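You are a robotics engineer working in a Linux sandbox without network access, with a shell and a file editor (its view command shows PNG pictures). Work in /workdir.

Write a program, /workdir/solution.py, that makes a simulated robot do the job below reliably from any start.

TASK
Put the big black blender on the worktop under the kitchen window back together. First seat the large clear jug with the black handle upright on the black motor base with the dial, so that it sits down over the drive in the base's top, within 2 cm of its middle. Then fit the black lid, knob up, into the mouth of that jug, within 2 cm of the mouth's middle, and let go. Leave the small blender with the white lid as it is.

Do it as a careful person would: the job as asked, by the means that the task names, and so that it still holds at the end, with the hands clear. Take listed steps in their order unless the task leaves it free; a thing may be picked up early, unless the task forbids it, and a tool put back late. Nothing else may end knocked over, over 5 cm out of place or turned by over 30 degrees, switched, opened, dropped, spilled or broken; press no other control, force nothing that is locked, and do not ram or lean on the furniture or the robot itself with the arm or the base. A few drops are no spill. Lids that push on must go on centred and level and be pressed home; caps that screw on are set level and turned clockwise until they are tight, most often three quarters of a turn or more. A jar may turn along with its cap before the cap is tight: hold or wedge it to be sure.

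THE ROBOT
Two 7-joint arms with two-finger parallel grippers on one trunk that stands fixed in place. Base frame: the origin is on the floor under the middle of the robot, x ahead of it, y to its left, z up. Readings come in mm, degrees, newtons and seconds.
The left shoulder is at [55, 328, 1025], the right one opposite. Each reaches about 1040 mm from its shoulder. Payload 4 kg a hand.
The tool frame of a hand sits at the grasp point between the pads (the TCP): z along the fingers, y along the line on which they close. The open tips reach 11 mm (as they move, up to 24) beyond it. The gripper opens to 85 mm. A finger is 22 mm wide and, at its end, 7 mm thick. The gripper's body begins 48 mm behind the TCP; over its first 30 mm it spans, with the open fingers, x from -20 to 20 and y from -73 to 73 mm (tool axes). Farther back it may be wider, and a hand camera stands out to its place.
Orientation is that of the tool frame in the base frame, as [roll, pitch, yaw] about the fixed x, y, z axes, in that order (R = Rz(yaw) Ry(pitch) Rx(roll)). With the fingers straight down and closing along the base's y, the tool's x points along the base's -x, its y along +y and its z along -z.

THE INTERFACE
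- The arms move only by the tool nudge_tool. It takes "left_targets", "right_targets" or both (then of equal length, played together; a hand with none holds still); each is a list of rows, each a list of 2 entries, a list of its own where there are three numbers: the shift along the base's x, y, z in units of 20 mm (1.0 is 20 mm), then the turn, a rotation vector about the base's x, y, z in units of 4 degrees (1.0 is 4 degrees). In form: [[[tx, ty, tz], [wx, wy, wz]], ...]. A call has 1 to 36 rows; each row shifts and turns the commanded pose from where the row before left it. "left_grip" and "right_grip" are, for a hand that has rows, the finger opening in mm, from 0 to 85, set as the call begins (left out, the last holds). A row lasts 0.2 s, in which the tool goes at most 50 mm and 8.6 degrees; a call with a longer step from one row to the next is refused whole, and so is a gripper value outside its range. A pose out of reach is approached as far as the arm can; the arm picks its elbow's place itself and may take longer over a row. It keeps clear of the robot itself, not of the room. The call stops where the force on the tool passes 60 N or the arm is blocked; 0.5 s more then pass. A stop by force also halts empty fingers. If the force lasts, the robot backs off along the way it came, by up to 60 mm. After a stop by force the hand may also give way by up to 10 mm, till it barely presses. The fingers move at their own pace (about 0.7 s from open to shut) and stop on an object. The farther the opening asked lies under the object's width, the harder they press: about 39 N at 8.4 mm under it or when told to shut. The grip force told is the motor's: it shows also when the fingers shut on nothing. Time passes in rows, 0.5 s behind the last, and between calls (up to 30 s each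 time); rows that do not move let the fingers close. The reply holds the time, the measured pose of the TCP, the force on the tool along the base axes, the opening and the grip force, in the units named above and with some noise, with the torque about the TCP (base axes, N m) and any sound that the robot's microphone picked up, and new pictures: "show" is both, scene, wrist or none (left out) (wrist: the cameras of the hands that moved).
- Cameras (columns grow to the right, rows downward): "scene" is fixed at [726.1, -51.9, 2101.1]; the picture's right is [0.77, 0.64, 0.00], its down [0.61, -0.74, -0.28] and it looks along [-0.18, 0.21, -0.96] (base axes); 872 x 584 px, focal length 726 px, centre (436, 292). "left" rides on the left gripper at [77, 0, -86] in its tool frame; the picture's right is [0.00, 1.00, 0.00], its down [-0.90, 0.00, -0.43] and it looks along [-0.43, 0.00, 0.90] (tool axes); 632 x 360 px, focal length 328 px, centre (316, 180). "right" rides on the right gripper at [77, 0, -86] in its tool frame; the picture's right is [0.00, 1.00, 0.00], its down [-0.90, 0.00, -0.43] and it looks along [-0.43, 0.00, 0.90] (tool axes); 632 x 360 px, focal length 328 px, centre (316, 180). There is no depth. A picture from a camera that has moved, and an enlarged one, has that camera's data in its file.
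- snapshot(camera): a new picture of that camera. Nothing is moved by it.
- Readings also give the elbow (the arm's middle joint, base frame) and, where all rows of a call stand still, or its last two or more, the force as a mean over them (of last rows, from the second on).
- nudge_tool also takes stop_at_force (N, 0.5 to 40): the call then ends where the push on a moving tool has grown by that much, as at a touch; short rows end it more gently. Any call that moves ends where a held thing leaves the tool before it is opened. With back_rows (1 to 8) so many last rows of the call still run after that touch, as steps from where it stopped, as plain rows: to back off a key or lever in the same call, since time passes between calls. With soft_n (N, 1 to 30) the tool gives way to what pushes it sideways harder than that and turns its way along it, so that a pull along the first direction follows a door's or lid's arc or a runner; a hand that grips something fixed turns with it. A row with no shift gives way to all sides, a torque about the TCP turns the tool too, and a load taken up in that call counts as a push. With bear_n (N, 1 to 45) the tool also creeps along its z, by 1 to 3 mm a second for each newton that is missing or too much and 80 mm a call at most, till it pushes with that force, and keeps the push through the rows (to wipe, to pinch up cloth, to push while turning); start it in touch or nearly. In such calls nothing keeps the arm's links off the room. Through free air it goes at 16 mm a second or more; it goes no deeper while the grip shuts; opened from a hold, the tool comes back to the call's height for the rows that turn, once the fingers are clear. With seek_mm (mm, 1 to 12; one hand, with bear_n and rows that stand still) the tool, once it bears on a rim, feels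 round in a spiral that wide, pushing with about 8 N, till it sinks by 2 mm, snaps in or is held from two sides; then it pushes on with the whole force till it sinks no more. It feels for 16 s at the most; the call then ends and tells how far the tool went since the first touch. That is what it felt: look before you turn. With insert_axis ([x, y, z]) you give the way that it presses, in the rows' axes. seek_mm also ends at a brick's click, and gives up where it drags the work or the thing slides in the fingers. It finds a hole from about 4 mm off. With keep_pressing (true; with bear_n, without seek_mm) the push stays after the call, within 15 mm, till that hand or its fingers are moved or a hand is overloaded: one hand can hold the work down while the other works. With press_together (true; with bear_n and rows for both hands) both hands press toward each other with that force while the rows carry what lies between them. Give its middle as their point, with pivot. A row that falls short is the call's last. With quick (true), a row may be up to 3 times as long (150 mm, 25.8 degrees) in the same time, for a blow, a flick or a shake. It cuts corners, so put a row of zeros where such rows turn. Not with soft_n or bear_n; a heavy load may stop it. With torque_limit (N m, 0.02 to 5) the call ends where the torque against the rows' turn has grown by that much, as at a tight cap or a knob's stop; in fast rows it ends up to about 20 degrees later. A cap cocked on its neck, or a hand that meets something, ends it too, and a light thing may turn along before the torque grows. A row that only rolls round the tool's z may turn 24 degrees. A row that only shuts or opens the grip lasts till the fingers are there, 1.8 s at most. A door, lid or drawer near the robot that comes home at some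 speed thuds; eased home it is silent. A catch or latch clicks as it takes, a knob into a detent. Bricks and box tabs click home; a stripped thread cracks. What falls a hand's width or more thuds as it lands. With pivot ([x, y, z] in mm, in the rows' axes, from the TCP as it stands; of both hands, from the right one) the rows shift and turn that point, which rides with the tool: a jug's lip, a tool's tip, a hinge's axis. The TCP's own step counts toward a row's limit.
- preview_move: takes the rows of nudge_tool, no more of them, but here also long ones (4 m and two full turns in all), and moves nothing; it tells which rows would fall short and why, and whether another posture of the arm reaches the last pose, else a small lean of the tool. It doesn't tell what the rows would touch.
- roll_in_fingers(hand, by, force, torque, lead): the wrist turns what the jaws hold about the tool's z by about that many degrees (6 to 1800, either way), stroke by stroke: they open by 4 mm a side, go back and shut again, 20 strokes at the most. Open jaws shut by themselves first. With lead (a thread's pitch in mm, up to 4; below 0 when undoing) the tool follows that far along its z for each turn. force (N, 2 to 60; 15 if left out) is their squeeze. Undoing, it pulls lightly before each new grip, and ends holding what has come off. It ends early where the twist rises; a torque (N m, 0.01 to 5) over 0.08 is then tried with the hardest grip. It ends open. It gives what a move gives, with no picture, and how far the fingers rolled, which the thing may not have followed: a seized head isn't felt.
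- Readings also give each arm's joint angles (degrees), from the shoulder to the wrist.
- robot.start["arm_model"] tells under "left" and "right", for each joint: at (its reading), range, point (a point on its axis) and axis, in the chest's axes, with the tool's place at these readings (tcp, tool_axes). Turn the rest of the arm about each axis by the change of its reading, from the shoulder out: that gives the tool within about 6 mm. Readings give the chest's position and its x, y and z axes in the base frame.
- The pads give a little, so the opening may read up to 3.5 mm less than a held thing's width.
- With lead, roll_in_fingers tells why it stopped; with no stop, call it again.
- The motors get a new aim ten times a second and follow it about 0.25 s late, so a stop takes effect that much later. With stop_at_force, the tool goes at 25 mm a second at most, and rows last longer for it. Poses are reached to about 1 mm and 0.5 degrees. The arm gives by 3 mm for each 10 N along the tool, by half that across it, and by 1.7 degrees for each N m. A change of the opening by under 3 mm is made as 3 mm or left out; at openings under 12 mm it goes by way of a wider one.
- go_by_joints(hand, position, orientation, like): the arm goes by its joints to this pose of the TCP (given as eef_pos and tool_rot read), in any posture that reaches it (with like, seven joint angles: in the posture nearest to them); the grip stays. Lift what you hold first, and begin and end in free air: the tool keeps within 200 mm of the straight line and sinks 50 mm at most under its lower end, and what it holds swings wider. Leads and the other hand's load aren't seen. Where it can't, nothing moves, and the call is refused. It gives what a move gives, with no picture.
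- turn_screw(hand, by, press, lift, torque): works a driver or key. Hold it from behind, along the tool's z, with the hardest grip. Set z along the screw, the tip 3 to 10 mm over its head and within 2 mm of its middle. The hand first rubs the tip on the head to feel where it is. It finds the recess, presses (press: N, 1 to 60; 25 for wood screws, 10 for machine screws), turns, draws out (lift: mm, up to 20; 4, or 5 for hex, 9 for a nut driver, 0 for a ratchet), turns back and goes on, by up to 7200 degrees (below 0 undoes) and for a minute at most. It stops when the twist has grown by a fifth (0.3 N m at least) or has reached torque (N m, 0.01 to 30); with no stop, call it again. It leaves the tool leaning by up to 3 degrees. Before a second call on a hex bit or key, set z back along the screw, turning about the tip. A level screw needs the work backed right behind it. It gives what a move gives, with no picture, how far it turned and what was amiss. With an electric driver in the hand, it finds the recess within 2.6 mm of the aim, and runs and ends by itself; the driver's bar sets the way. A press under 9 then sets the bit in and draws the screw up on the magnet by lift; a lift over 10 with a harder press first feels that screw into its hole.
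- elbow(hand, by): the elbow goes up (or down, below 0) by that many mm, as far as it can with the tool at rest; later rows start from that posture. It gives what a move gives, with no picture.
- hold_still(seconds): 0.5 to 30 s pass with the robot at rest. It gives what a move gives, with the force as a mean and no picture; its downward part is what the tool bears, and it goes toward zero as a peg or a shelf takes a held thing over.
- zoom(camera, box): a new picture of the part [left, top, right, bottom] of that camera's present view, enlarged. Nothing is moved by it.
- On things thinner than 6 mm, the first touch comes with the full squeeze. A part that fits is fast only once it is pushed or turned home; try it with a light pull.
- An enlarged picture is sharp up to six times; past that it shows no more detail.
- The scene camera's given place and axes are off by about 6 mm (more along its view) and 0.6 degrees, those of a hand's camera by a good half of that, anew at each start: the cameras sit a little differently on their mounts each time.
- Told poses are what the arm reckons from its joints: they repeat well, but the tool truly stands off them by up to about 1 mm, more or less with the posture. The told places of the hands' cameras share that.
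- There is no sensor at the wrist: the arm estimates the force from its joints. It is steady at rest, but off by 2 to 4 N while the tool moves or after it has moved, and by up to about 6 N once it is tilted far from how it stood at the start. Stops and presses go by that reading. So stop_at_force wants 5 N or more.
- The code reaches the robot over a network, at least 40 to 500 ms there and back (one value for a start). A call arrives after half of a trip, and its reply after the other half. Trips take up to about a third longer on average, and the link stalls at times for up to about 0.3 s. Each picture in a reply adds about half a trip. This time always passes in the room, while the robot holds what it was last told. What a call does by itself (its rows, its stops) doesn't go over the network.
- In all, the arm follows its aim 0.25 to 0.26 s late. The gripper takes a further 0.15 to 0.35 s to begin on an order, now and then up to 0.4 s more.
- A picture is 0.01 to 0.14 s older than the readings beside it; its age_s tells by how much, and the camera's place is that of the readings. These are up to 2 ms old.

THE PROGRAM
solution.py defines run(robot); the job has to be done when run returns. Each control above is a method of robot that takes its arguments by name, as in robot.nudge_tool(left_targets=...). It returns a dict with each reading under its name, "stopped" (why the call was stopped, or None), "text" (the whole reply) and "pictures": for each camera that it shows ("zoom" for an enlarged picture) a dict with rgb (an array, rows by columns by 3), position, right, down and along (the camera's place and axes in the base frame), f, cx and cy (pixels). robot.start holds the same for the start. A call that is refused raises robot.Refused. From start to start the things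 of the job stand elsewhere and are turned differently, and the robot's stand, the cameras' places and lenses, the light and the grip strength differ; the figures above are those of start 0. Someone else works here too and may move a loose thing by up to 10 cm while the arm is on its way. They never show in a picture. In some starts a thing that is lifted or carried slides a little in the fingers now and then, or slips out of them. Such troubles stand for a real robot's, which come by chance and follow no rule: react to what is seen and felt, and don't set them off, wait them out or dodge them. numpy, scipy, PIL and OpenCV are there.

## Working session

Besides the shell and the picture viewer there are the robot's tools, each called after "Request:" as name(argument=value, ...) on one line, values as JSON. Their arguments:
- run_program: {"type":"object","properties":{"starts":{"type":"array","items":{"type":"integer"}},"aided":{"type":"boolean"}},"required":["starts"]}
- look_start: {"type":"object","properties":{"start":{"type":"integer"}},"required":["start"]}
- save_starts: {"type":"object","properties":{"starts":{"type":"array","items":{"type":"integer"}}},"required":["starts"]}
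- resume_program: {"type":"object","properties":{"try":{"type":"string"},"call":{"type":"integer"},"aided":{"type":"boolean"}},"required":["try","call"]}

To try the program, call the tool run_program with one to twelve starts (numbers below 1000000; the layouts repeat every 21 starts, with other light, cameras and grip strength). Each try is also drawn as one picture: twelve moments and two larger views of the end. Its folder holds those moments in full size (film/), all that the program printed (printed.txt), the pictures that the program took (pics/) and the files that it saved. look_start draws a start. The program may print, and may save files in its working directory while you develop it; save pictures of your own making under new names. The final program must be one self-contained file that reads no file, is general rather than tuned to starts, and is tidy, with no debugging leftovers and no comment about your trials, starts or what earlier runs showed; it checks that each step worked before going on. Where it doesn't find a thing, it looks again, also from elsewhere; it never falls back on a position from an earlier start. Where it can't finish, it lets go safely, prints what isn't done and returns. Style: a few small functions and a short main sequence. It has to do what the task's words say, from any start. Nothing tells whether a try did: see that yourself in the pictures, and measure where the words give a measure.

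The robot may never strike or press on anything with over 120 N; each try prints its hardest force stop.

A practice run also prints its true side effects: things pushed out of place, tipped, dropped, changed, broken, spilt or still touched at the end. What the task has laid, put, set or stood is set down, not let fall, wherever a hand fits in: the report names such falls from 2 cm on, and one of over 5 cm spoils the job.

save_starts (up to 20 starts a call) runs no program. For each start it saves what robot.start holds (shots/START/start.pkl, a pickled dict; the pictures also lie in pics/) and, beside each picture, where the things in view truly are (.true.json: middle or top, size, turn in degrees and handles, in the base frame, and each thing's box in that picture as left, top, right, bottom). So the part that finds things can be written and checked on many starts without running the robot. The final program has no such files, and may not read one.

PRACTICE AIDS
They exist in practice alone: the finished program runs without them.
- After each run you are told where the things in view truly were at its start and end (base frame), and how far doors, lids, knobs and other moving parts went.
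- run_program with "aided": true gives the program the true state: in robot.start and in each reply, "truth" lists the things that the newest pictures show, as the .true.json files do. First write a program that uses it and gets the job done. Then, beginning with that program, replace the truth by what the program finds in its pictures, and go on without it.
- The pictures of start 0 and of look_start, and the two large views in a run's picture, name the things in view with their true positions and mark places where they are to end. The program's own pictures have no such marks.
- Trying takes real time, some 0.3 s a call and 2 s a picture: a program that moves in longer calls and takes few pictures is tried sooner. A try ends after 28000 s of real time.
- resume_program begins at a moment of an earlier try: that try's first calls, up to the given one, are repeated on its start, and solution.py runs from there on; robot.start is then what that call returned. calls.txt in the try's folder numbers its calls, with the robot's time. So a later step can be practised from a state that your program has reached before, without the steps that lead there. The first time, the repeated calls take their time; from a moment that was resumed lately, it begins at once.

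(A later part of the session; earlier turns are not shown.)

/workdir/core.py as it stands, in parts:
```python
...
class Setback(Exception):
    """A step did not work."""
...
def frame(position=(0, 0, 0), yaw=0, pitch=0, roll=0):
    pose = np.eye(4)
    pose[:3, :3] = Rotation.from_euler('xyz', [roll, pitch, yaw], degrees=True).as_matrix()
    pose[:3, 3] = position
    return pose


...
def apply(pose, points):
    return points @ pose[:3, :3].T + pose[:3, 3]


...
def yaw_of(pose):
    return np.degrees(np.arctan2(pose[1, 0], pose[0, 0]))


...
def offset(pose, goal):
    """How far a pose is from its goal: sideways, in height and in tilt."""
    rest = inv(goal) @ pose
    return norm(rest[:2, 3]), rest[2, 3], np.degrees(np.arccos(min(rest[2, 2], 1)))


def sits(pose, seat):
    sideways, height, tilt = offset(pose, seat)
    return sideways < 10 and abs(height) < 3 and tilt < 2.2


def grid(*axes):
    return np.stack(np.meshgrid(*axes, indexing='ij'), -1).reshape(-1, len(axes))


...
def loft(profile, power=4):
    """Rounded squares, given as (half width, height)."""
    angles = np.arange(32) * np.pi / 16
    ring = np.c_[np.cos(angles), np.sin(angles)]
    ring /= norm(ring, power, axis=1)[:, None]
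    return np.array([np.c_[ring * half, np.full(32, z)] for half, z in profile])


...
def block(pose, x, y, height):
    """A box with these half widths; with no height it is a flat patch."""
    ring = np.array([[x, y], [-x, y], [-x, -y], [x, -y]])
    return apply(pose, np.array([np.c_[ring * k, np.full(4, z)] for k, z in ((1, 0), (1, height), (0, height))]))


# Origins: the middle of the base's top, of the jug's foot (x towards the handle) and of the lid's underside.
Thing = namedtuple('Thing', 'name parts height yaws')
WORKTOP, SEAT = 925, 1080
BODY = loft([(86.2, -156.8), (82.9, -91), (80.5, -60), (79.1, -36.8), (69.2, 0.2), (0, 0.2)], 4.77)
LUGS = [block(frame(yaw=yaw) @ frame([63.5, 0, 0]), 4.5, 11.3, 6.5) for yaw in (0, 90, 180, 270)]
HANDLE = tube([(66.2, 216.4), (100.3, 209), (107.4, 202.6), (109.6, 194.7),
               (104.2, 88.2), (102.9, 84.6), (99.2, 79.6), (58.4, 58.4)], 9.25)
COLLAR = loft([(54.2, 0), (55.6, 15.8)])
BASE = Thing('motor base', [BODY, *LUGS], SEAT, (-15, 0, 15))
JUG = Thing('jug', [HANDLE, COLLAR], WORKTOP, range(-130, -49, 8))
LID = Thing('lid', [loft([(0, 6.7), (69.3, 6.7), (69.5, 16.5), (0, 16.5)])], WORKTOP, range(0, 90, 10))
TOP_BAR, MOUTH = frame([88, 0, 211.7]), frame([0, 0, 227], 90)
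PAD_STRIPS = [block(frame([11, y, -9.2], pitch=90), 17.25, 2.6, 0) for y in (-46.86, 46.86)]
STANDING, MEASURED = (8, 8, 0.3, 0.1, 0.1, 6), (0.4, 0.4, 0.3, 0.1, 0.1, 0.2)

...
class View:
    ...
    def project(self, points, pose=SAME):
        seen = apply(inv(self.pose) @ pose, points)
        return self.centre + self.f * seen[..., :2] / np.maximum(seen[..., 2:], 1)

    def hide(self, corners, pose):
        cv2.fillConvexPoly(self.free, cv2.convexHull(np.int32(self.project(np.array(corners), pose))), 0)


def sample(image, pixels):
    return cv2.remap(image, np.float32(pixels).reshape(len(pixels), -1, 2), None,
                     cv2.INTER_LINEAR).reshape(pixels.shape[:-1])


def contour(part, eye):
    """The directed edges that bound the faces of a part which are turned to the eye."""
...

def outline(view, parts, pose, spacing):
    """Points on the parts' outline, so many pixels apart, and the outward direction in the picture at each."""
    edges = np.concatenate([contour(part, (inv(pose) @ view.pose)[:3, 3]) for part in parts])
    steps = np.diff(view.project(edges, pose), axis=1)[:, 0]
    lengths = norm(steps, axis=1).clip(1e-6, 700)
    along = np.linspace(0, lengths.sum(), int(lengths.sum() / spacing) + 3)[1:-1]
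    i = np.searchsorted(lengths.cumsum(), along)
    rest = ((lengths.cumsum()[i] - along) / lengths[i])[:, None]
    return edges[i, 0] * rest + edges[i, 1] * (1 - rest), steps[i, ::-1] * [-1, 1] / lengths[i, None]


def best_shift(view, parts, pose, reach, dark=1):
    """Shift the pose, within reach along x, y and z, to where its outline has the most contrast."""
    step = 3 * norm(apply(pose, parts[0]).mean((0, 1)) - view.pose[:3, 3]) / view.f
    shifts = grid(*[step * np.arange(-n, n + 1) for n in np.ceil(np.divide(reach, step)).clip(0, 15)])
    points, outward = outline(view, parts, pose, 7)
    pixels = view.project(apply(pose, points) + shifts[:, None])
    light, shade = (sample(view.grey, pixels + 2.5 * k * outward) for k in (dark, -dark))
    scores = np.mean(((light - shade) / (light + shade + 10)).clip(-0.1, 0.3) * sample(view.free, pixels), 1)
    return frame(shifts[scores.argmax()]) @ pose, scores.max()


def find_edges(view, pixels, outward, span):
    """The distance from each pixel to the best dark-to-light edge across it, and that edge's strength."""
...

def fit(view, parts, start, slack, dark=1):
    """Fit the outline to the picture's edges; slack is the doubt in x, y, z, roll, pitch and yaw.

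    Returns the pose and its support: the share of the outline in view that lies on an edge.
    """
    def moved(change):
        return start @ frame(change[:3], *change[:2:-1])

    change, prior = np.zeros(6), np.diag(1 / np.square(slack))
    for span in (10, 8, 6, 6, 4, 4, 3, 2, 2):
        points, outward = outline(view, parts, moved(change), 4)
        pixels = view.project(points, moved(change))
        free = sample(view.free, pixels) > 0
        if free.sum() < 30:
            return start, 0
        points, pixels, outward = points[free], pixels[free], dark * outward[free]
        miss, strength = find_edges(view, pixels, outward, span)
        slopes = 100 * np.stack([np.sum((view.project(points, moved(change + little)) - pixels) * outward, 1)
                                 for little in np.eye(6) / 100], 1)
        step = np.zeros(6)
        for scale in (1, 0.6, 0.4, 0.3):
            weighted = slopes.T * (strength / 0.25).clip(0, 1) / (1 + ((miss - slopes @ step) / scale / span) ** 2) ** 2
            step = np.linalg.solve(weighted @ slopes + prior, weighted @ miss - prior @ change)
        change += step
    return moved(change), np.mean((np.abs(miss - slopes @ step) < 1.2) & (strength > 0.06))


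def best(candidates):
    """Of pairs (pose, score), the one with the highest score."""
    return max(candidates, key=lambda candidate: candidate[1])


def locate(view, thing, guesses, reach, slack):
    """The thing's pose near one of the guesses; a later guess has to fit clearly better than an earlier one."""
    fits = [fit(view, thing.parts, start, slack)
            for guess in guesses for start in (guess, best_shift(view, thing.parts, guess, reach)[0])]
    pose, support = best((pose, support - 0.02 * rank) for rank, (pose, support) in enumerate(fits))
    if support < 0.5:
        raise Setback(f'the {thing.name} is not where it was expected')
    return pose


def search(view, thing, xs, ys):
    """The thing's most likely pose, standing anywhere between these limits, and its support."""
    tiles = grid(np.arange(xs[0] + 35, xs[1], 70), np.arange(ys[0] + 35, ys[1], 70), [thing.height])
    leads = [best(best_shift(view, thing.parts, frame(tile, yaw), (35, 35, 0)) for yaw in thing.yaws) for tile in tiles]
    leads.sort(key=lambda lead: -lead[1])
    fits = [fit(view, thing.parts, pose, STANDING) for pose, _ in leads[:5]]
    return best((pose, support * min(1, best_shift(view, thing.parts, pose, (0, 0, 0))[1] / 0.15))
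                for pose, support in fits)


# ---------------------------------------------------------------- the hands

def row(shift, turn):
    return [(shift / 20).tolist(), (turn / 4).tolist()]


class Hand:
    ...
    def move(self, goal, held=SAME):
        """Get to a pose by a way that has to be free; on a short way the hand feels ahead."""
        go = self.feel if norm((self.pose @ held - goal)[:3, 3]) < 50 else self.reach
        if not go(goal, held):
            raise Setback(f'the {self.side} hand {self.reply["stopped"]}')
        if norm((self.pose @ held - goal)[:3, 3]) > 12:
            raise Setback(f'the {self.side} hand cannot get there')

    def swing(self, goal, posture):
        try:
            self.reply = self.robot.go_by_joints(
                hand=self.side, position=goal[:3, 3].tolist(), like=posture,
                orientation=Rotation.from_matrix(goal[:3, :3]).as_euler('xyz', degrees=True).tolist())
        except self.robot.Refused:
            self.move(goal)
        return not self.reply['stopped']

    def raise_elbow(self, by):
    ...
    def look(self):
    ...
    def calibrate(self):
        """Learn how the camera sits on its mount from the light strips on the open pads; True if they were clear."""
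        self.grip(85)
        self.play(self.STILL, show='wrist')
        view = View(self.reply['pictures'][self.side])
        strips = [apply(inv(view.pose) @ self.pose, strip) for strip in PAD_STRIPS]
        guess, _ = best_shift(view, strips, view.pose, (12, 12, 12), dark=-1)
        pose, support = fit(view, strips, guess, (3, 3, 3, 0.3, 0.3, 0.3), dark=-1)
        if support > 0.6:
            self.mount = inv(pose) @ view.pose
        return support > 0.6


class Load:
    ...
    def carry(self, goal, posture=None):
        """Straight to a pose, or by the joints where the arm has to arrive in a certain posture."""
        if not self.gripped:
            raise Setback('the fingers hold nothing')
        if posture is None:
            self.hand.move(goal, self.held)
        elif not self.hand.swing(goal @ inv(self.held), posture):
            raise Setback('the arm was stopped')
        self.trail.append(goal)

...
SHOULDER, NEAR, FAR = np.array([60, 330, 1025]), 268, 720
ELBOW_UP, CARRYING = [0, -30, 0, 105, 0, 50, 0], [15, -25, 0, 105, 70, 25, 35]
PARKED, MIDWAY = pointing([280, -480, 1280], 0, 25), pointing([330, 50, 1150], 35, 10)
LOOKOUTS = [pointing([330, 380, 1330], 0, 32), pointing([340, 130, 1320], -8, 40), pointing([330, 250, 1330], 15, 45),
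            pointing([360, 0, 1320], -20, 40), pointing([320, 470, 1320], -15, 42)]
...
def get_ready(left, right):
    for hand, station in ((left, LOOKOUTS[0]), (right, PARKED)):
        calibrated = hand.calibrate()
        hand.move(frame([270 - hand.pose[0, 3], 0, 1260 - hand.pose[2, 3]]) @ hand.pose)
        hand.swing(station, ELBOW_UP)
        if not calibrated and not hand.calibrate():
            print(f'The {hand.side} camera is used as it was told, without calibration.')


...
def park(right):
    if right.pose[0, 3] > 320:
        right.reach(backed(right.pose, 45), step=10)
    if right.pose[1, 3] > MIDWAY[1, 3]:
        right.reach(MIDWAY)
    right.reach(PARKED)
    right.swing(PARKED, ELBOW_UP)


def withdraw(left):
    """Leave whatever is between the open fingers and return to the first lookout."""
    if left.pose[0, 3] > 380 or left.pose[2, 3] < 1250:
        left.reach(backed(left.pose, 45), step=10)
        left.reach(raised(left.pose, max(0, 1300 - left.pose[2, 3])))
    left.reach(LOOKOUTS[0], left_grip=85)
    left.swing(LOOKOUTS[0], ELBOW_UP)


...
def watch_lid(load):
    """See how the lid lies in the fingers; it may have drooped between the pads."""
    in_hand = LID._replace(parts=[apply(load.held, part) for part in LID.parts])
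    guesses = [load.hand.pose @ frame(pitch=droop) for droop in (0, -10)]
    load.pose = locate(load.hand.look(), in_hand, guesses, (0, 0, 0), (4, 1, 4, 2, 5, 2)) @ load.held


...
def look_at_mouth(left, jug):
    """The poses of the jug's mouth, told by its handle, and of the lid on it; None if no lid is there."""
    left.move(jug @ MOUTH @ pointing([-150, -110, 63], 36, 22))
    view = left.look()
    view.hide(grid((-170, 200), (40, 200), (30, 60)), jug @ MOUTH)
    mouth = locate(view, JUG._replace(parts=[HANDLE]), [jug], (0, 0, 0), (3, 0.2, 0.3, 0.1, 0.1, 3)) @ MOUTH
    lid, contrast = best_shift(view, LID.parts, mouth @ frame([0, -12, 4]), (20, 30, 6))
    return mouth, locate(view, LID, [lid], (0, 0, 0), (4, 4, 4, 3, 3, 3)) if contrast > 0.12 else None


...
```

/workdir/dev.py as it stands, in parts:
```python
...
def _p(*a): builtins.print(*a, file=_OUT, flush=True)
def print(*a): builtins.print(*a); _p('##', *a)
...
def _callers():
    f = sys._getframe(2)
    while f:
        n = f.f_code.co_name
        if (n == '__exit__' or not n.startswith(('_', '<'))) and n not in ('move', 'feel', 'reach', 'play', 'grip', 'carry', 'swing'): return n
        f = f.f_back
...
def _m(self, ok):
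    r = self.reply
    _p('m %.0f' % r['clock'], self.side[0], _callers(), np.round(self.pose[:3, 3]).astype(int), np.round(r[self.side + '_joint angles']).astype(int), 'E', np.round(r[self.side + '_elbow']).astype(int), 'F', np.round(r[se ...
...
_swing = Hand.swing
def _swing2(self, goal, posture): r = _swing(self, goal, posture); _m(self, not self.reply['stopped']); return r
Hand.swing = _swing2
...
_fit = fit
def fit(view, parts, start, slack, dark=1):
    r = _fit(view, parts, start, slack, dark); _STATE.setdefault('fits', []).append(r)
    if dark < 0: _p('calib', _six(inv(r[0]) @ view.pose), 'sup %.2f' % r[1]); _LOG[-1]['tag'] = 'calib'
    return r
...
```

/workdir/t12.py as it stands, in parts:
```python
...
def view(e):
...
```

```bash
cd /workdir && cat > rp.py <<'EOF'
"""offline replay helpers for unaided tries"""
import json, numpy as np, cv2, sys, importlib
from scipy.spatial.transform import Rotation
np.set_printoptions(precision=1,suppress=True,linewidth=200)
M=np.array([[0,1,0],[-0.9,0,-0.43],[-0.43,0,0.9]]).T; M=Rotation.from_matrix(M).as_matrix()
def load(d,n):
    c=json.load(open(f'{d}/pics/{n}.json')); c['rgb']=cv2.imread(f'{d}/pics/{n}.png')[...,::-1].copy()
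    R=np.array([c['right'],c['down'],c['along']]).T@M.T; p=np.array(c['position'])-R@[77,0,-86]
    T=np.eye(4); T[:3,:3]=Rotation.from_matrix(R).as_matrix(); T[:3,3]=p
    return c,T
def hand(C,c,T,width,mount=None,side='left'):
    class R: start={}
    h=C.Hand(R,side); h.play=lambda *a,**k:True
    h.reply={side+'_eef_pos':T[:3,3],side+'_tool_rot':Rotation.from_matrix(T[:3,:3]).as_euler('xyz',degrees=True),side+'_grip_width':width,'pictures':{side:c}}
    if mount is not None: h.mount=mount
    return h
def six(T): return np.r_[T[:3,3],Rotation.from_matrix(T[:3,:3]).as_euler('xyz',degrees=True)]
def draw(C,c,view,parts,pose,col=(0,255,0),im=None):
    im=c['rgb'][...,::-1].copy() if im is None else im
    pts,_=C.outline(view,parts,pose,5); px=view.project(pts,pose); fr=C.sample(view.free,px)
    for p,f in zip(px,fr): cv2.circle(im,tuple(np.int32(np.round(p))),1,col if f else (0,0,255),-1)
    return im
EOF
cat > t40.py <<'EOF'
import core as C, rp, numpy as np, cv2
d='runs/047_start121'
h=rp.hand(C,*rp.load(d,'002_left'),85); print(h.calibrate()); mount=h.mount
ims=[]
for s,seq in ((115,(119,121,123,126)),(137,(140,143,145,147)),(159,(162,164,166))):
    c,T=rp.load(d,f'{s:03d}_left'); v=rp.hand(C,c,T,85,mount).look()
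    pose,sup=C.search(v,C.LID,(330,670),(-230,680)); print('search',rp.six(pose),sup)
    if s==115: ims.append(rp.draw(C,c,v,C.LID.parts,pose))
    for k,n in enumerate(seq):
        c,T=rp.load(d,f'{n:03d}_left'); v=rp.hand(C,c,T,60,mount).look()
        reach, slack = ((10, 10, 0), C.STANDING) if k < 2 else ((0, 0, 0), C.MEASURED)
        fits=[C.fit(v,C.LID.parts,st,slack) for st in (pose,C.best_shift(v,C.LID.parts,pose,reach)[0])]
        print(n,[(rp.six(p)[[0,1,5]],round(s_,2)) for p,s_ in fits])
        pose=C.best((p,s_-0.02*r) for r,(p,s_) in enumerate(fits))[0]
        if s==115: ims.append(rp.draw(C,c,v,C.LID.parts,pose))
ims.append(ims[0]*0)
cv2.imwrite('v_121.png',np.vstack([np.hstack(ims[i:i+2]) for i in (0,2,4)]))
EOF
python3 -W ignore t40.py
```

```text
True
search [606.2 439.9 925.   -0.   -0.    2.3] 1.0
119 [(array([612.7, 439.9,   0.2]), np.float64(0.74)), (array([612.7, 439.9,   0.1]), np.float64(0.74))]
121 [(array([609.2, 436.1,  11.3]), np.float64(0.62)), (array([609. , 436.2,  10.9]), np.float64(0.62))]
123 [(array([609.1, 436.1,  11.3]), np.float64(0.59)), (array([609.1, 436.1,  11.3]), np.float64(0.59))]
126 [(array([609.1, 436.3,  11.4]), np.float64(0.26)), (array([609.1, 436.3,  11.4]), np.float64(0.26))]
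search [605.8 439.5 925.    0.   -0.    2.3] 0.9692307692307692
140 [(array([612.8, 440. ,   0.1]), np.float64(0.7)), (array([612.9, 440. ,   0.1]), np.float64(0.7))]
143 [(array([609.4, 436.5,  11.4]), np.float64(0.61)), (array([608.9, 436.8,  10.5]), np.float64(0.59))]
145 [(array([609.2, 436.3,  11.4]), np.float64(0.59)), (array([609.2, 436.3,  11.4]), np.float64(0.59))]
147 [(array([609.1, 436.3,  11.4]), np.float64(0.23)), (array([609.1, 436.3,  11.4]), np.float64(0.23))]
search [605.9 439.4 925.    0.   -0.    2.2] 1.0
162 [(array([612.7, 440. ,   0.2]), np.float64(0.75)), (array([612.7, 440. ,   0.2]), np.float64(0.75))]
164 [(array([611.6, 440.1,  -1.4]), np.float64(0.69)), (array([609.5, 435.9,  11.5]), np.float64(0.62))]
166 [(array([611.6, 440.2,  -1.4]), np.float64(0.3)), (array([611.6, 440.2,  -1.4]), np.float64(0.3))]
```

View /workdir/v_121.png

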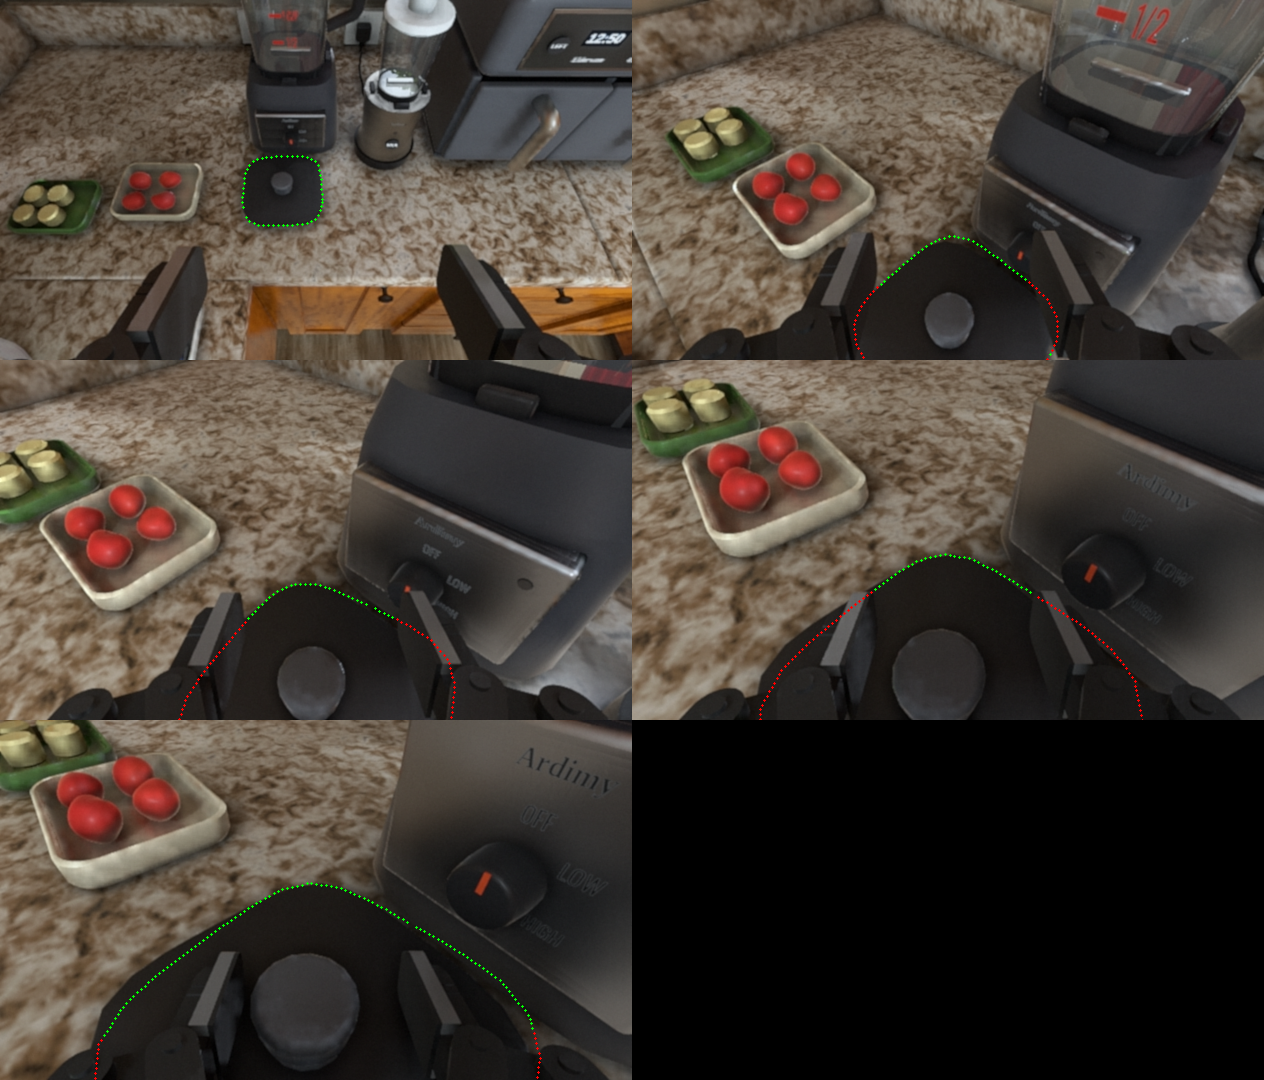

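```bash
cd /workdir && cat > ld.py <<'EOF'
import pickle,glob,numpy as np,cv2, rp
def entries(C,tags,name='lid',pat='runs/*/log.pkl'):
    for f in sorted(glob.glob(pat)):
        try: L=pickle.load(open(f,'rb'))
        except Exception: continue
        if not isinstance(L,list): continue
        for i,e in enumerate(L):
            if not isinstance(e,dict) or e.get('tag') not in tags or 'mount' not in e: continue
            calls=[c for c in e.get('calls',[]) if c[0]==name]
            if not calls: continue
            yield f.split('/')[1],i,e,calls[-1]
def view(C,e):
    c=dict(e['view']); c['rgb']=cv2.imdecode(c['png'],1)
    return c,rp.hand(C,c,e['tool'],e['width'],e['mount'],e['cam']).look()
def true_lid(C,e):
    l=e['known']['blender lid']; return C.frame(np.array(l['centre'])-[0,0,21],l['yaw']),l['tilt']
EOF
cat > t41.py <<'EOF'
import core as C, ld, rp, numpy as np, cv2
from collections import Counter
E=list(ld.entries(C,('close_in',)))
print(len(E),Counter(d.split('_')[1] for d,*_ in E))
seen=set(); ims=[]
for d,i,e,call in E:
    T,t=ld.true_lid(C,e)
    if d.split('_')[1] in seen or not 90<e['tool'][2,3]-925<140: continue
    seen.add(d.split('_')[1]); c,v=ld.view(C,e)
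    p=np.int32(v.project(np.array([0,0,38.]),T)); im=cv2.copyMakeBorder(c['rgb'][...,::-1],80,80,80,80,0)
    if not (0<p[0]<632 and 0<p[1]<360): continue
    im=im[p[1]:p[1]+160,p[0]:p[0]+160].copy(); cv2.putText(im,d[4:],(2,12),0,0.45,(0,255,255)); ims.append(im)
print(len(ims)); ims+= [ims[0]*0]*(-len(ims)%8)
cv2.imwrite('v_knob.png',np.vstack([np.hstack(ims[i:i+8]) for i in range(0,len(ims),8)]))
EOF
python3 -W ignore t41.py
```

```text
276 Counter({'start7': 40, 'start20': 24, 'start10': 20, 'start2': 15, 'start9': 15, 'start4': 12, 'start0': 11, 'start11': 11, 'start16': 10, 'start6': 8, 'start12': 8, 'start8': 8, 'start13': 8, 'start15': 8, 'start17': 8, 'start18': 8, 'start5': 8, 'start28': 8, 'start104': 8, 'start30': 8, 'start1': 7, 'start19': 4, 'start3': 4, 'start26': 4, 'start106': 4, 'start109': 4, 'start14': 3})
27
```

View /workdir/v_knob.png

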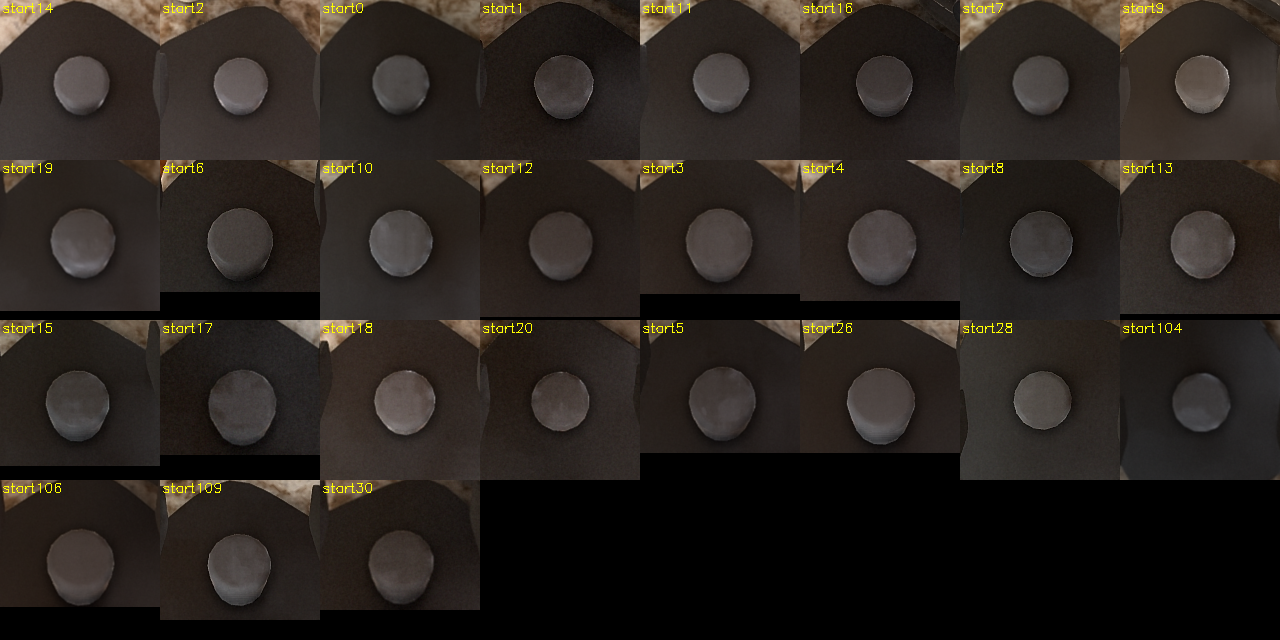

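```bash
cd /workdir && cat > t42.py <<'EOF'
import core as C, ld, rp, numpy as np, cv2
from scipy.optimize import least_squares
E=list(ld.entries(C,('close_in','look_at_mouth')))
D=[]
for d,i,e,call in E:
    T,t=ld.true_lid(C,e)
    if t>0 or np.linalg.norm(call[4][:2,3]-T[:2,3])>3 or call[5]<0.85: continue
    c,v=ld.view(C,e); D.append((v,call[4],c,e['tag']))
print(len(D))
def knob(p): return C.loft([(p[0],16.5),(p[1],p[2]),(p[3],p[4]),(0,p[4])],2)
def misses(p,span,keep=None):
    out=[]
    for v,T,c,_ in D:
        pts,o=C.outline(v,[knob(p)],T,4); px=v.project(pts,T); fr=C.sample(v.free,px)>0
        if fr.sum()<10: out.append(None); continue
        m,s=C.find_edges(v,px[fr],-o[fr],span); dist=np.linalg.norm(C.apply(T,pts[fr])-v.pose[:3,3],axis=1)
        out.append((pts[fr],o[fr],m,s,px[fr]-m[:,None]*o[fr],dist))
    return out
p=np.array([14,15.5,38,14,42.])
for span in (8,5,3,3):
    M=misses(p,span)
    def res(q):
        r=[]; K=knob(q).reshape(-1,3)
        for (v,T,c,_),m in zip(D,M):
            if m is None: continue
            sup=(v.project(K,T)@m[1].T).max(0)
            rr=(np.sum(m[4]*m[1],1)-sup)*m[5]/v.f; w=(m[3]/0.15).clip(0,1)
            A=m[1]*w[:,None]; rr=rr*w
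            r.append(rr)
        return np.concatenate(r)
    s=least_squares(res,p,loss='cauchy',f_scale=0.7,diff_step=1e-3); p=s.x; print(p,np.median(np.abs(s.fun)))
ims=[]
for v,T,c,tag in D[::max(1,len(D)//24)][:24]:
    q=np.int32(v.project(np.array([0,0,32.]),T)); im=rp.draw(C,c,v,[knob(p)],T); im=cv2.copyMakeBorder(im,80,80,80,80,0); q=q.clip(0,[631,359]); ims.append(im[q[1]:q[1]+160,q[0]:q[0]+160])
cv2.imwrite('v_knob.png',np.vstack([np.hstack(ims[i:i+8]) for i in range(0,24,8)]))
EOF
python3 -W ignore t42.py
```

```text
309
[15.6 18.3 39.5 16.8 41.2] 0.204170726590789
[15.5 18.5 38.4 17.9 40.4] 0.18312705875514848
[15.7 18.5 38.5 17.9 40.4] 0.18209314204204696
[15.5 18.6 37.8 18.  40.3] 0.18097846599790754
```

View /workdir/v_knob.png

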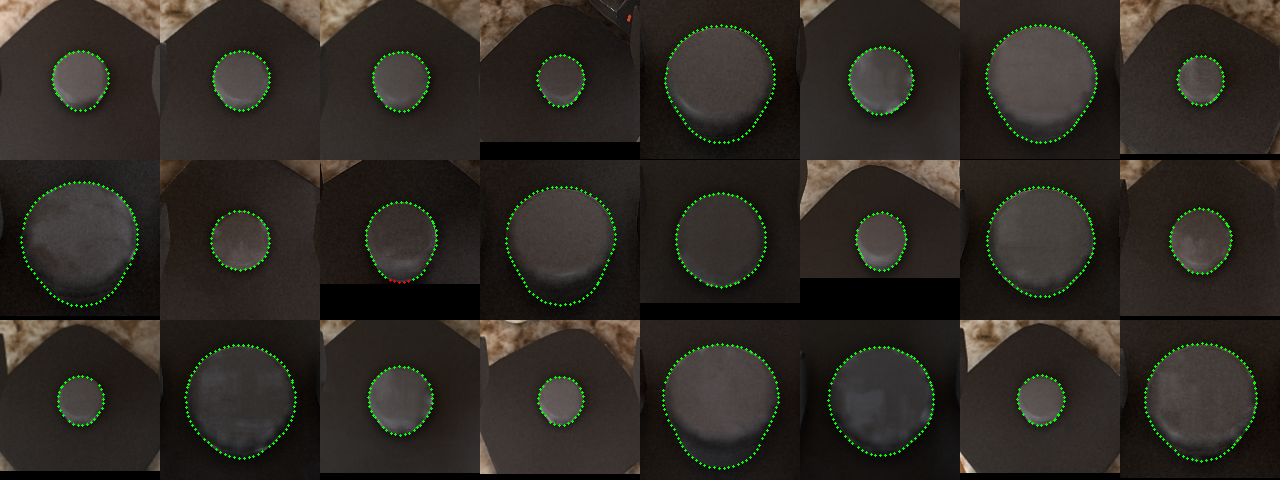

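```bash
cd /workdir && python3 - <<'EOF'
s=open('core.py').read()
def rep(a,b,n=1):
    global s
    assert s.count(a)==n,(a,s.count(a))
    s=s.replace(a,b)
rep('''# Origins: the middle of the base's top, of the jug's foot (x towards the handle) and of the lid's underside.
Thing = namedtuple('Thing', 'name parts height yaws')
''','''def placed(thing, pose):
    return thing._replace(dark=[apply(pose, part) for part in thing.dark],
                          light=[apply(pose, part) for part in thing.light])


# A thing has parts that are darker and parts that are lighter than what lies behind them.
# Origins: the middle of the base's top, of the jug's foot (x towards the handle) and of the lid's underside.
Thing = namedtuple('Thing', 'name dark light height yaws', defaults=(None, None))
''')
rep('''BASE = Thing('motor base', [BODY, *LUGS], SEAT, (-15, 0, 15))
JUG = Thing('jug', [HANDLE, COLLAR], WORKTOP, range(-130, -49, 8))
LID = Thing('lid', [loft([(0, 6.7), (69.3, 6.7), (69.5, 16.5), (0, 16.5)])], WORKTOP, range(0, 90, 10))
TOP_BAR, MOUTH = frame([88, 0, 211.7]), frame([0, 0, 227], 90)
PAD_STRIPS = [block(frame([11, y, -9.2], pitch=90), 17.25, 2.6, 0) for y in (-46.86, 46.86)]
''','''PLATE = loft([(0, 6.7), (69.3, 6.7), (69.5, 16.5), (0, 16.5)])
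KNOB = loft([(16.6, 25), (18.6, 37.8), (18, 40.3), (0, 40.3)], 2)
BASE = Thing('motor base', [BODY, *LUGS], [], SEAT, (-15, 0, 15))
JUG = Thing('jug', [HANDLE, COLLAR], [], WORKTOP, range(-130, -49, 8))
LID = Thing('lid', [PLATE], [KNOB], WORKTOP, range(0, 90, 10))
PADS = Thing('open pads', [], [block(frame([11, y, -9.2], pitch=90), 17.25, 2.6, 0) for y in (-46.86, 46.86)])
TOP_BAR, MOUTH = frame([88, 0, 211.7]), frame([0, 0, 227], 90)
''')
rep('''def outline(view, parts, pose, spacing):
    """Points on the parts' outline, so many pixels apart, and the outward direction in the picture at each."""
    edges = np.concatenate([contour(part, (inv(pose) @ view.pose)[:3, 3]) for part in parts])
''','''def outline(view, thing, pose, spacing):
    """Points on the thing's outline, so many pixels apart, and at each the picture's direction from dark to light."""
    eye = (inv(pose) @ view.pose)[:3, 3]
    edges = np.concatenate([contour(part, eye) for part in thing.dark]
                           + [contour(part, eye)[:, ::-1] for part in thing.light])
''')
rep('''def best_shift(view, parts, pose, reach, dark=1):''','''def best_shift(view, thing, pose, reach):''')
rep('''apply(pose, parts[0]).mean''','''apply(pose, (thing.dark + thing.light)[0]).mean''')
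rep('''    points, outward = outline(view, parts, pose, 7)
''','''    points, outward = outline(view, thing, pose, 7)
''')
rep('''for k in (dark, -dark))''','''for k in (1, -1))''')
rep('''def fit(view, parts, start, slack, dark=1):''','''def fit(view, thing, start, slack):''')
rep('''outline(view, parts, moved(change), 4)''','''outline(view, thing, moved(change), 4)''')
rep('''dark * outward[free]''','''outward[free]''')
rep('''    fits = [fit(view, thing.parts, start, slack)
            for guess in guesses for start in (guess, best_shift(view, thing.parts, guess, reach)[0])]''','''    fits = [fit(view, thing, start, slack)
            for guess in guesses for start in (guess, best_shift(view, thing, guess, reach)[0])]''')
rep('''best_shift(view, thing.parts, frame''','''best_shift(view, thing, frame''')
rep('''fit(view, thing.parts, pose, STANDING)''','''fit(view, thing, pose, STANDING)''')
rep('''best_shift(view, thing.parts, pose, (0, 0, 0))[1] / 0.15))
                for pose, support in fits)''','''best_shift(view, thing, pose, (0, 0, 0))[1] / 0.15)) for pose, support in fits)''')
rep('''        strips = [apply(inv(view.pose) @ self.pose, strip) for strip in PAD_STRIPS]
        guess, _ = best_shift(view, strips, view.pose, (12, 12, 12), dark=-1)
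        pose, support = fit(view, strips, guess, (3, 3, 3, 0.3, 0.3, 0.3), dark=-1)
''','''        pads = placed(PADS, inv(view.pose) @ self.pose)
        guess, _ = best_shift(view, pads, view.pose, (12, 12, 12))
        pose, support = fit(view, pads, guess, (3, 3, 3, 0.3, 0.3, 0.3))
''')
rep('''    in_hand = LID._replace(parts=[apply(load.held, part) for part in LID.parts])
''','')
rep('''locate(load.hand.look(), in_hand, guesses''','''locate(load.hand.look(), placed(LID, load.held), guesses''')
rep('''JUG._replace(parts=[HANDLE])''','''JUG._replace(dark=[HANDLE])''')
rep('''best_shift(view, LID.parts, mouth''','''best_shift(view, LID, mouth''')
open('core_v5a.py','w').write(s)
EOF
sed -i 's/pts,_=C.outline(view,parts,pose,5)/pts,_=C.outline(view,parts,pose,5)/' rp.py
cat > t43.py <<'EOF'
import sys, core_v5a as C, ld, rp, numpy as np, cv2
from numpy.linalg import inv
OLD=C.LID._replace(light=[])
def loc(v,thing,guesses,reach,slack):
    fits=[C.fit(v,thing,st,slack) for g in guesses for st in (g,C.best_shift(v,thing,g,reach)[0])]
    return C.best((p,s-0.02*r) for r,(p,s) in enumerate(fits))
def err(T,G):
    c=np.array([0,0,21.]); return np.r_[C.apply(T,c)-C.apply(G,c),(C.yaw_of(T)-C.yaw_of(G)+45)%90-45]
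for tag in ('close_in','watch_lid','look_at_mouth'):
    R=[]
    for d,i,e,call in ld.entries(C,(tag,)):
        G,t=ld.true_lid(C,e); c,v=ld.view(C,e); _,guess,reach,slack,T0,s0=call
        if np.linalg.norm(guess[:3,3]-G[:3,3])>25: continue
        r=[]
        for th in (OLD,C.LID):
            if tag=='watch_lid':
                held=inv(e['tool'])@guess
                T,s=loc(v,C.placed(th,held),[e['tool']@C.frame(pitch=k) for k in (0,-10)],reach,slack); T=T@held
            else: T,s=loc(v,th,[guess],reach,slack)
            r.append(np.r_[s,err(T,G),abs(C.offset(T,C.SAME)[2]-t)])
        R.append(r)
        if min(r[0][0],r[1][0])<0.62 or max(np.abs(r[0][1:5]).max(),np.abs(r[1][1:5]).max())>3.5: print('  ',d,i,'z%.0f'%e['tool'][2,3],np.round(r[0],2).tolist(),np.round(r[1],2).tolist())
    R=np.array(R); np.set_printoptions(precision=2)
    print(tag,len(R)); 
    for k in (0,1): print('  sup pct',np.percentile(R[:,k,0],[0,2,10,50]),'rms',np.sqrt((R[:,k,1:]**2).mean(0)),'mean',R[:,k,1:].mean(0),'max',np.abs(R[:,k,1:]).max(0))
EOF
time python3 -W ignore t43.py
```

```text
close_in 276
  sup pct [0.84 0.89 0.95 1.  ] rms [0.86 0.83 0.22 0.3  0.02] mean [ 0.28 -0.1   0.02  0.06  0.01] max [3.01 2.33 0.92 0.81 0.05]
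  sup pct [0.81 0.85 0.87 0.94] rms [0.78 0.8  0.25 0.29 0.06] mean [ 0.24 -0.16  0.06  0.06  0.04] max [2.75 2.32 0.9  0.67 0.2 ]Traceback (most recent call last):
  File "/workdir/t43.py", line 18, in <module>
    T,s=loc(v,C.placed(th,held),[e['tool']@C.frame(pitch=k) for k in (0,-10)],reach,slack); T=T@held
        ~~~^^^^^^^^^^^^^^^^^^^^^^^^^^^^^^^^^^^^^^^^^^^^^^^^^^^^^^^^^^^^^^^^^^^^^^^^^^^^^^^
  File "/workdir/t43.py", line 5, in loc
    fits=[C.fit(v,thing,st,slack) for g in guesses for st in (g,C.best_shift(v,thing,g,reach)[0])]
                                                                ~~~~~~~~~~~~^^^^^^^^^^^^^^^^^
  File "/workdir/core_v5a.py", line 174, in best_shift
    shifts = grid(*[step * np.arange(-n, n + 1) for n in np.ceil(np.divide(reach, step)).clip(0, 15)])
                                                                 ~~~~~~~~~^^^^^^^^^^^^^
TypeError: unsupported operand type(s) for /: 'NoneType' and 'float'

real	0m27.323s
user	0m26.639s
sys	0m0.558s
```

```bash
cd /workdir && sed -i 's/for k in (0,-10)\],reach,slack)/for k in (0,-10)],(0,0,0),(4,1,4,2,5,2))/; s/else: T,s=loc(v,th,\[guess\],reach,slack)/else: T,s=loc(v,th,[guess],reach or (0,0,0),slack)/' t43.py && time python3 -W ignore t43.py
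```

```text
close_in 276
  sup pct [0.84 0.89 0.95 1.  ] rms [0.86 0.83 0.22 0.3  0.02] mean [ 0.28 -0.1   0.02  0.06  0.01] max [3.01 2.33 0.92 0.81 0.05]
  sup pct [0.81 0.85 0.87 0.94] rms [0.78 0.8  0.25 0.29 0.06] mean [ 0.24 -0.16  0.06  0.06  0.04] max [2.75 2.32 0.9  0.67 0.2 ]
watch_lid 359
  sup pct [0.84 0.92 0.97 1.  ] rms [0.65 0.8  0.71 0.5  0.56] mean [ 0.02 -0.02 -0.11 -0.18  0.48] max [2.19 2.56 2.51 3.23 1.76]
  sup pct [0.72 0.82 0.87 0.91] rms [0.77 0.89 0.71 0.37 0.34] mean [ 0.06 -0.34  0.02 -0.07  0.29] max [3.15 2.65 2.66 2.85 0.92]
   021_start9 32 z1370 [0.83, 4.9, 1.7, -3.12, -0.27, 1.24] [0.81, 1.87, -0.03, 0.02, -0.21, 0.12]
   023_start15 32 z1370 [0.79, 1.96, 3.81, -1.41, -0.21, 0.69] [0.83, -0.07, 2.58, 0.58, -0.4, 0.06]
   023_start18 39 z1370 [0.78, 4.9, 1.32, -0.46, 0.62, 1.2] [0.8, 2.24, -0.2, 2.18, 0.7, 0.31]
   024_start6 32 z1370 [0.82, 5.27, 3.01, -3.62, 0.17, 1.88] [0.79, 0.93, 1.11, 0.75, 0.67, 0.35]
   024_start7 51 z1370 [0.8, 5.53, 2.39, -2.72, 0.39, 1.89] [0.83, 1.15, 0.36, 1.61, 0.79, 0.55]
   029_start20 45 z1370 [0.82, 4.82, 2.93, -3.2, 0.52, 1.4] [0.78, 1.4, 1.52, 0.03, 0.83, 0.41]
   033_start0 48 z1370 [0.73, 9.23, 4.62, -10.24, 0.12, 1.97] [0.63, 9.17, 4.68, -10.19, 0.21, 1.98]
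   033_start0 49 z1370 [0.74, 8.81, 4.21, -9.99, 0.13, 1.89] [0.64, 8.53, 4.12, -9.72, 0.21, 1.81]
   033_start0 50 z1370 [0.72, 4.38, 1.88, -4.52, -0.08, 1.53] [0.75, 0.85, 0.24, -0.89, 0.28, 0.19]
   033_start10 54 z1369 [0.75, 7.01, 3.93, -5.51, -0.25, 2.46] [0.66, 6.37, 3.66, -4.86, -0.04, 2.25]
   045_start11 44 z1370 [0.83, 6.97, 3.06, -3.36, -0.09, 1.84] [0.8, 1.94, 0.77, 1.42, 0.49, 0.27]
   045_start15 32 z1370 [0.87, 3.08, 4.55, -3.01, -0.28, 1.21] [0.82, -0.4, 2.78, 0.37, -0.13, 0.17]
   045_start20 42 z1370 [0.89, 1.8, 3.52, -0.76, -1.61, 1.4] [0.82, 0.65, 0.84, 0.54, 0.53, 0.23]
   045_start30 38 z1370 [0.82, 5.15, 3.39, -4.14, 0.04, 1.24] [0.78, 1.44, 1.49, -0.25, 0.44, 0.36]
look_at_mouth 43
  sup pct [0.72 0.73 0.78 0.87] rms [3.57 2.3  2.94 0.63 1.08] mean [ 2.8   1.57 -1.61 -0.06  0.84] max [ 9.23  4.62 10.24  2.24  2.46]
  sup pct [0.63 0.64 0.77 0.84] rms [2.46 1.55 2.42 0.44 0.59] mean [ 1.51  0.6  -0.31  0.24  0.34] max [ 9.17  4.68 10.19  0.83  2.25]
real	1m32.697s
user	1m31.697s
sys	0m0.954s
```

```bash
cd /workdir && cat > t44.py <<'EOF'
import sys, core_v5a as C, ld, rp, numpy as np, cv2
from numpy.linalg import inv
OLD=C.LID._replace(light=[])
def loc(v,thing,guesses,reach,slack):
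    fits=[C.fit(v,thing,st,slack) for g in guesses for st in (g,C.best_shift(v,thing,g,reach)[0])]
    return C.best((p,s-0.02*r) for r,(p,s) in enumerate(fits))
def err(T,G):
    c=np.array([0,0,21.]); return np.r_[C.apply(T,c)-C.apply(G,c),(C.yaw_of(T)-C.yaw_of(G)+45)%90-45]
A=[];P=[]
for d,i,e,call in ld.entries(C,('look_at_mouth',),'jug'):
    c,v=ld.view(C,e); jug=call[1]; v.hide(C.grid((-170, 200), (40, 200), (30, 60)), jug @ C.MOUTH); mouth=call[4]@C.MOUTH
    try: G,t=ld.true_lid(C,e); on=G[2,3]>1250
    except KeyError: on=False
    r=[]
    for th in (OLD,C.LID):
        lid,con=C.best_shift(v,th,mouth@C.frame([0,-12,4]),(20,30,6))
        if on:
            T,s=loc(v,th,[lid],(0,0,0),(4,4,4,3,3,3)); r.append(np.r_[con,s,err(T,G),C.offset(T,C.SAME)[2]-t,C.sits(T,mouth)])
        else: r.append(con)
    (P if on else A).append(r)
    if on and (not r[1][-1] or not r[0][-1] or np.abs(r[1][2:5]).max()>3): print(d,i,'true t',t,np.round(r[0],2).tolist(),np.round(r[1],2).tolist())
np.set_printoptions(precision=2)
A=np.array(A);P=np.array(P); print('absent',len(A),np.percentile(A,[50,90,100],axis=0).T)
for k in (0,1): print('present',len(P),'con',np.percentile(P[:,k,0],[0,10,50]),'sup',np.percentile(P[:,k,1],[0,10,50]),'rms',np.sqrt((P[:,k,2:7]**2).mean(0)))
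EOF
(python3 -W ignore t44.py > o44.txt 2>&1 &) ; sed 's/import core as C/import core_v5a as C/; s/C.LID.parts/C.LID/g' t40.py > t40b.py; python3 -W ignore t40b.py; sleep 20; cat o44.txt
```

```text
True
search [606.1 439.7 925.    0.   -0.    2.3] 0.9634146341463414
119 [(array([604.5, 439.7,   2.4]), np.float64(0.8)), (array([604.5, 439.7,   2.4]), np.float64(0.8))]
121 [(array([604.5, 439.8,   2. ]), np.float64(0.93)), (array([604.5, 439.8,   2. ]), np.float64(0.93))]
123 [(array([604.7, 439.9,   2.1]), np.float64(1.0)), (array([604.7, 439.9,   2.1]), np.float64(1.0))]
126 [(array([605. , 440.2,   2.2]), np.float64(0.9)), (array([605. , 440.2,   2.2]), np.float64(0.9))]
search [605.7 439.2 925.    0.   -0.    2.3] 0.9512195121951219
140 [(array([604.7, 439.9,   2.3]), np.float64(0.81)), (array([604.7, 439.9,   2.3]), np.float64(0.81))]
143 [(array([604.9, 440.1,   2.2]), np.float64(0.93)), (array([604.9, 440.1,   2.2]), np.float64(0.93))]
145 [(array([604.6, 440. ,   2.3]), np.float64(0.98)), (array([604.6, 440. ,   2.3]), np.float64(0.98))]
147 [(array([604.8, 440.1,   2.3]), np.float64(0.91)), (array([604.8, 440.1,   2.3]), np.float64(0.91))]
search [605.9 439.2 925.    0.    0.    2.2] 0.975609756097561
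162 [(array([604.6, 440. ,   2.2]), np.float64(0.79)), (array([604.6, 440. ,   2.2]), np.float64(0.79))]
164 [(array([604.7, 439.7,   2.1]), np.float64(0.9)), (array([604.7, 439.7,   2.1]), np.float64(0.9))]
166 [(array([604.8, 440. ,   2.1]), np.float64(0.98)), (array([604.8, 440. ,   2.1]), np.float64(0.98))]
033_start0 48 true t 4 [0.16, 0.88, 4.81, 2.81, -5.55, 0.47, -1.14, 0.0] [0.15, 0.89, 1.19, 1.12, -1.91, 0.89, -0.02, 0.0]
033_start0 49 true t 4 [0.15, 0.89, 4.13, 2.28, -5.04, 0.5, -0.95, 0.0] [0.16, 0.92, 1.03, 0.9, -1.95, 0.91, -0.0, 0.0]
033_start4 52 true t 4 [0.14, 0.87, 2.04, 0.38, -1.19, 0.04, -0.04, 0.0] [0.12, 0.83, 1.94, 0.3, -1.08, 0.18, -0.06, 0.0]
033_start4 53 true t 4 [0.15, 0.87, 2.18, 0.43, -1.35, -0.1, -0.0, 0.0] [0.13, 0.85, 1.96, 0.26, -1.14, -0.09, 0.04, 0.0]
absent 72 [[0.04 0.05 0.05]
 [0.03 0.04 0.04]]
present 43 con [0.14 0.17 0.19] sup [0.82 0.86 0.89] rms [1.62 1.33 1.47 0.65 0.47]
present 43 con [0.12 0.18 0.2 ] sup [0.83 0.85 0.89] rms [1.11 1.09 1.04 0.65 0.4 ]
```

```bash
cd /workdir && python3 - <<'EOF'
s=open('core_v5a.py').read()
def rep(a,b,n=1):
    global s
    assert s.count(a)==n,(a,s.count(a))
    s=s.replace(a,b)
rep('''    def swing(self, goal, posture):
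        try:
            self.reply = self.robot.go_by_joints(
                hand=self.side, position=goal[:3, 3].tolist(), like=posture,
                orientation=Rotation.from_matrix(goal[:3, :3]).as_euler('xyz', degrees=True).tolist())
        except self.robot.Refused:
            self.move(goal)
        return not self.reply['stopped']
''','''    def swing(self, goal, **options):
        """Go to a pose by the joints; False if the arm finds no such way."""
        try:
            self.reply = self.robot.go_by_joints(
                hand=self.side, position=goal[:3, 3].tolist(), **options,
                orientation=Rotation.from_matrix(goal[:3, :3]).as_euler('xyz', degrees=True).tolist())
        except self.robot.Refused:
            return False
        return True

    def unwind(self, station):
        """Come to rest in free air with the elbow up, if need be by way of another posture."""
        if not self.swing(station, like=ELBOW_UP) and self.swing(station):
            self.swing(station, like=ELBOW_UP)
''')
rep('''        if posture is None:
            self.hand.move(goal, self.held)
        elif not self.hand.swing(goal @ inv(self.held), posture):
            raise Setback('the arm was stopped')
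''','''        if posture is None or not self.hand.swing(goal @ inv(self.held), like=posture):
            self.hand.move(goal, self.held)
        elif self.hand.reply['stopped']:
            raise Setback('the arm was stopped')
''')
rep('hand.swing(station, ELBOW_UP)','hand.unwind(station)')
rep('right.swing(PARKED, ELBOW_UP)','right.unwind(PARKED)')
rep('left.swing(LOOKOUTS[0], ELBOW_UP)','left.unwind(LOOKOUTS[0])')
rep('if contrast > 0.12 else','if contrast > 0.08 else')
rep('''ELBOW_UP, CARRYING = [0, -30, 0, 105, 0, 50, 0], [15, -25, 0, 105, 70, 25, 35]
''','')
rep('''# ---------------------------------------------------------------- the hands

def row''','''# ---------------------------------------------------------------- the hands

ELBOW_UP, CARRYING = [0, -30, 0, 105, 0, 50, 0], [15, -25, 0, 105, 70, 25, 35]


def row''')
open('core_v5a.py','w').write(s)
d=open('dev.py').read()
d=d.replace("def _swing2(self, goal, posture): r = _swing(self, goal, posture); _m(self, not self.reply['stopped']); return r","def _swing2(self, goal, **o):\n    r = _swing(self, goal, **o); _m(self, not self.reply['stopped'])\n    if not r: _p('!! swing refused', o)\n    return r")
d=d.replace("def fit(view, parts, start, slack, dark=1):\n    r = _fit(view, parts, start, slack, dark)","def fit(view, thing, start, slack):\n    r = _fit(view, thing, start, slack)").replace("if dark < 0:","if not thing.dark:").replace("'carry', 'swing')","'carry', 'swing', 'unwind')")
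open('dev.py','w').write(d)
EOF
cp core_v5a.py core.py; cp core.py solution.py; awk 'length>120' core.py; python3 -m pyflakes core.py
cat > t45.py <<'EOF'
import sys, time, core_v5a as C, ld, rp, numpy as np, cv2
OLD=C.LID._replace(light=[]); R=[]; seen=set()
for d,i,e,call in ld.entries(C,('search',)):
    try: G,t=ld.true_lid(C,e)
    except KeyError: G=None
    key=(d.split('_')[1],i)
    if key in seen: continue
    seen.add(key)
    c,v=ld.view(C,e); r=[]
    for th in (OLD,C.LID):
        t0=time.time(); T,s=C.search(v,th,call[2],call[3]); r.append([s,np.linalg.norm(T[:2,3]-G[:2,3]) if G is not None else -1,time.time()-t0])
    R.append(r)
    if min(r[0][0],r[1][0])<0.75 or max(r[0][1],r[1][1])>5: print(d,i,np.round(r,2).tolist(),flush=True)
R=np.array(R); print(len(R),np.percentile(R,[10,50,90],axis=0).round(2))
EOF
time python3 -W ignore t45.py; cat ex19.py
```

```text
77 [[[1.  0.9 0.6]
  [0.9 0.8 0.7]]

 [[1.  1.8 0.8]
  [1.  1.7 1. ]]

 [[1.  4.2 1.3]
  [1.  4.3 1.6]]]


def run(robot):
    left = Hand(robot, 'left')
    def show(tag): print(tag, np.int32(left.pose[:3, 3]), np.int32(left.joints), 'E', np.int32(left.reply['left_elbow']), [l[:200] for l in left.reply['text'].split('\n') if 'reach' in l])
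    show('start')
    left.reach(LOOKOUTS[0], left_grip=85); show('reach')
    g = LOOKOUTS[0]
    for like in (ELBOW_UP, None):
        try:
            kw = dict(like=like) if like else {}
            left.reply = robot.go_by_joints(hand='left', position=g[:3, 3].tolist(), orientation=Rotation.from_matrix(g[:3, :3]).as_euler('xyz', degrees=True).tolist(), **kw); show('swing'); break
        except robot.Refused as r: print('refused', like, r)
python3.13: No module named pyflakes

real	2m33.275s
user	2m32.774s
sys	0m0.436s
```

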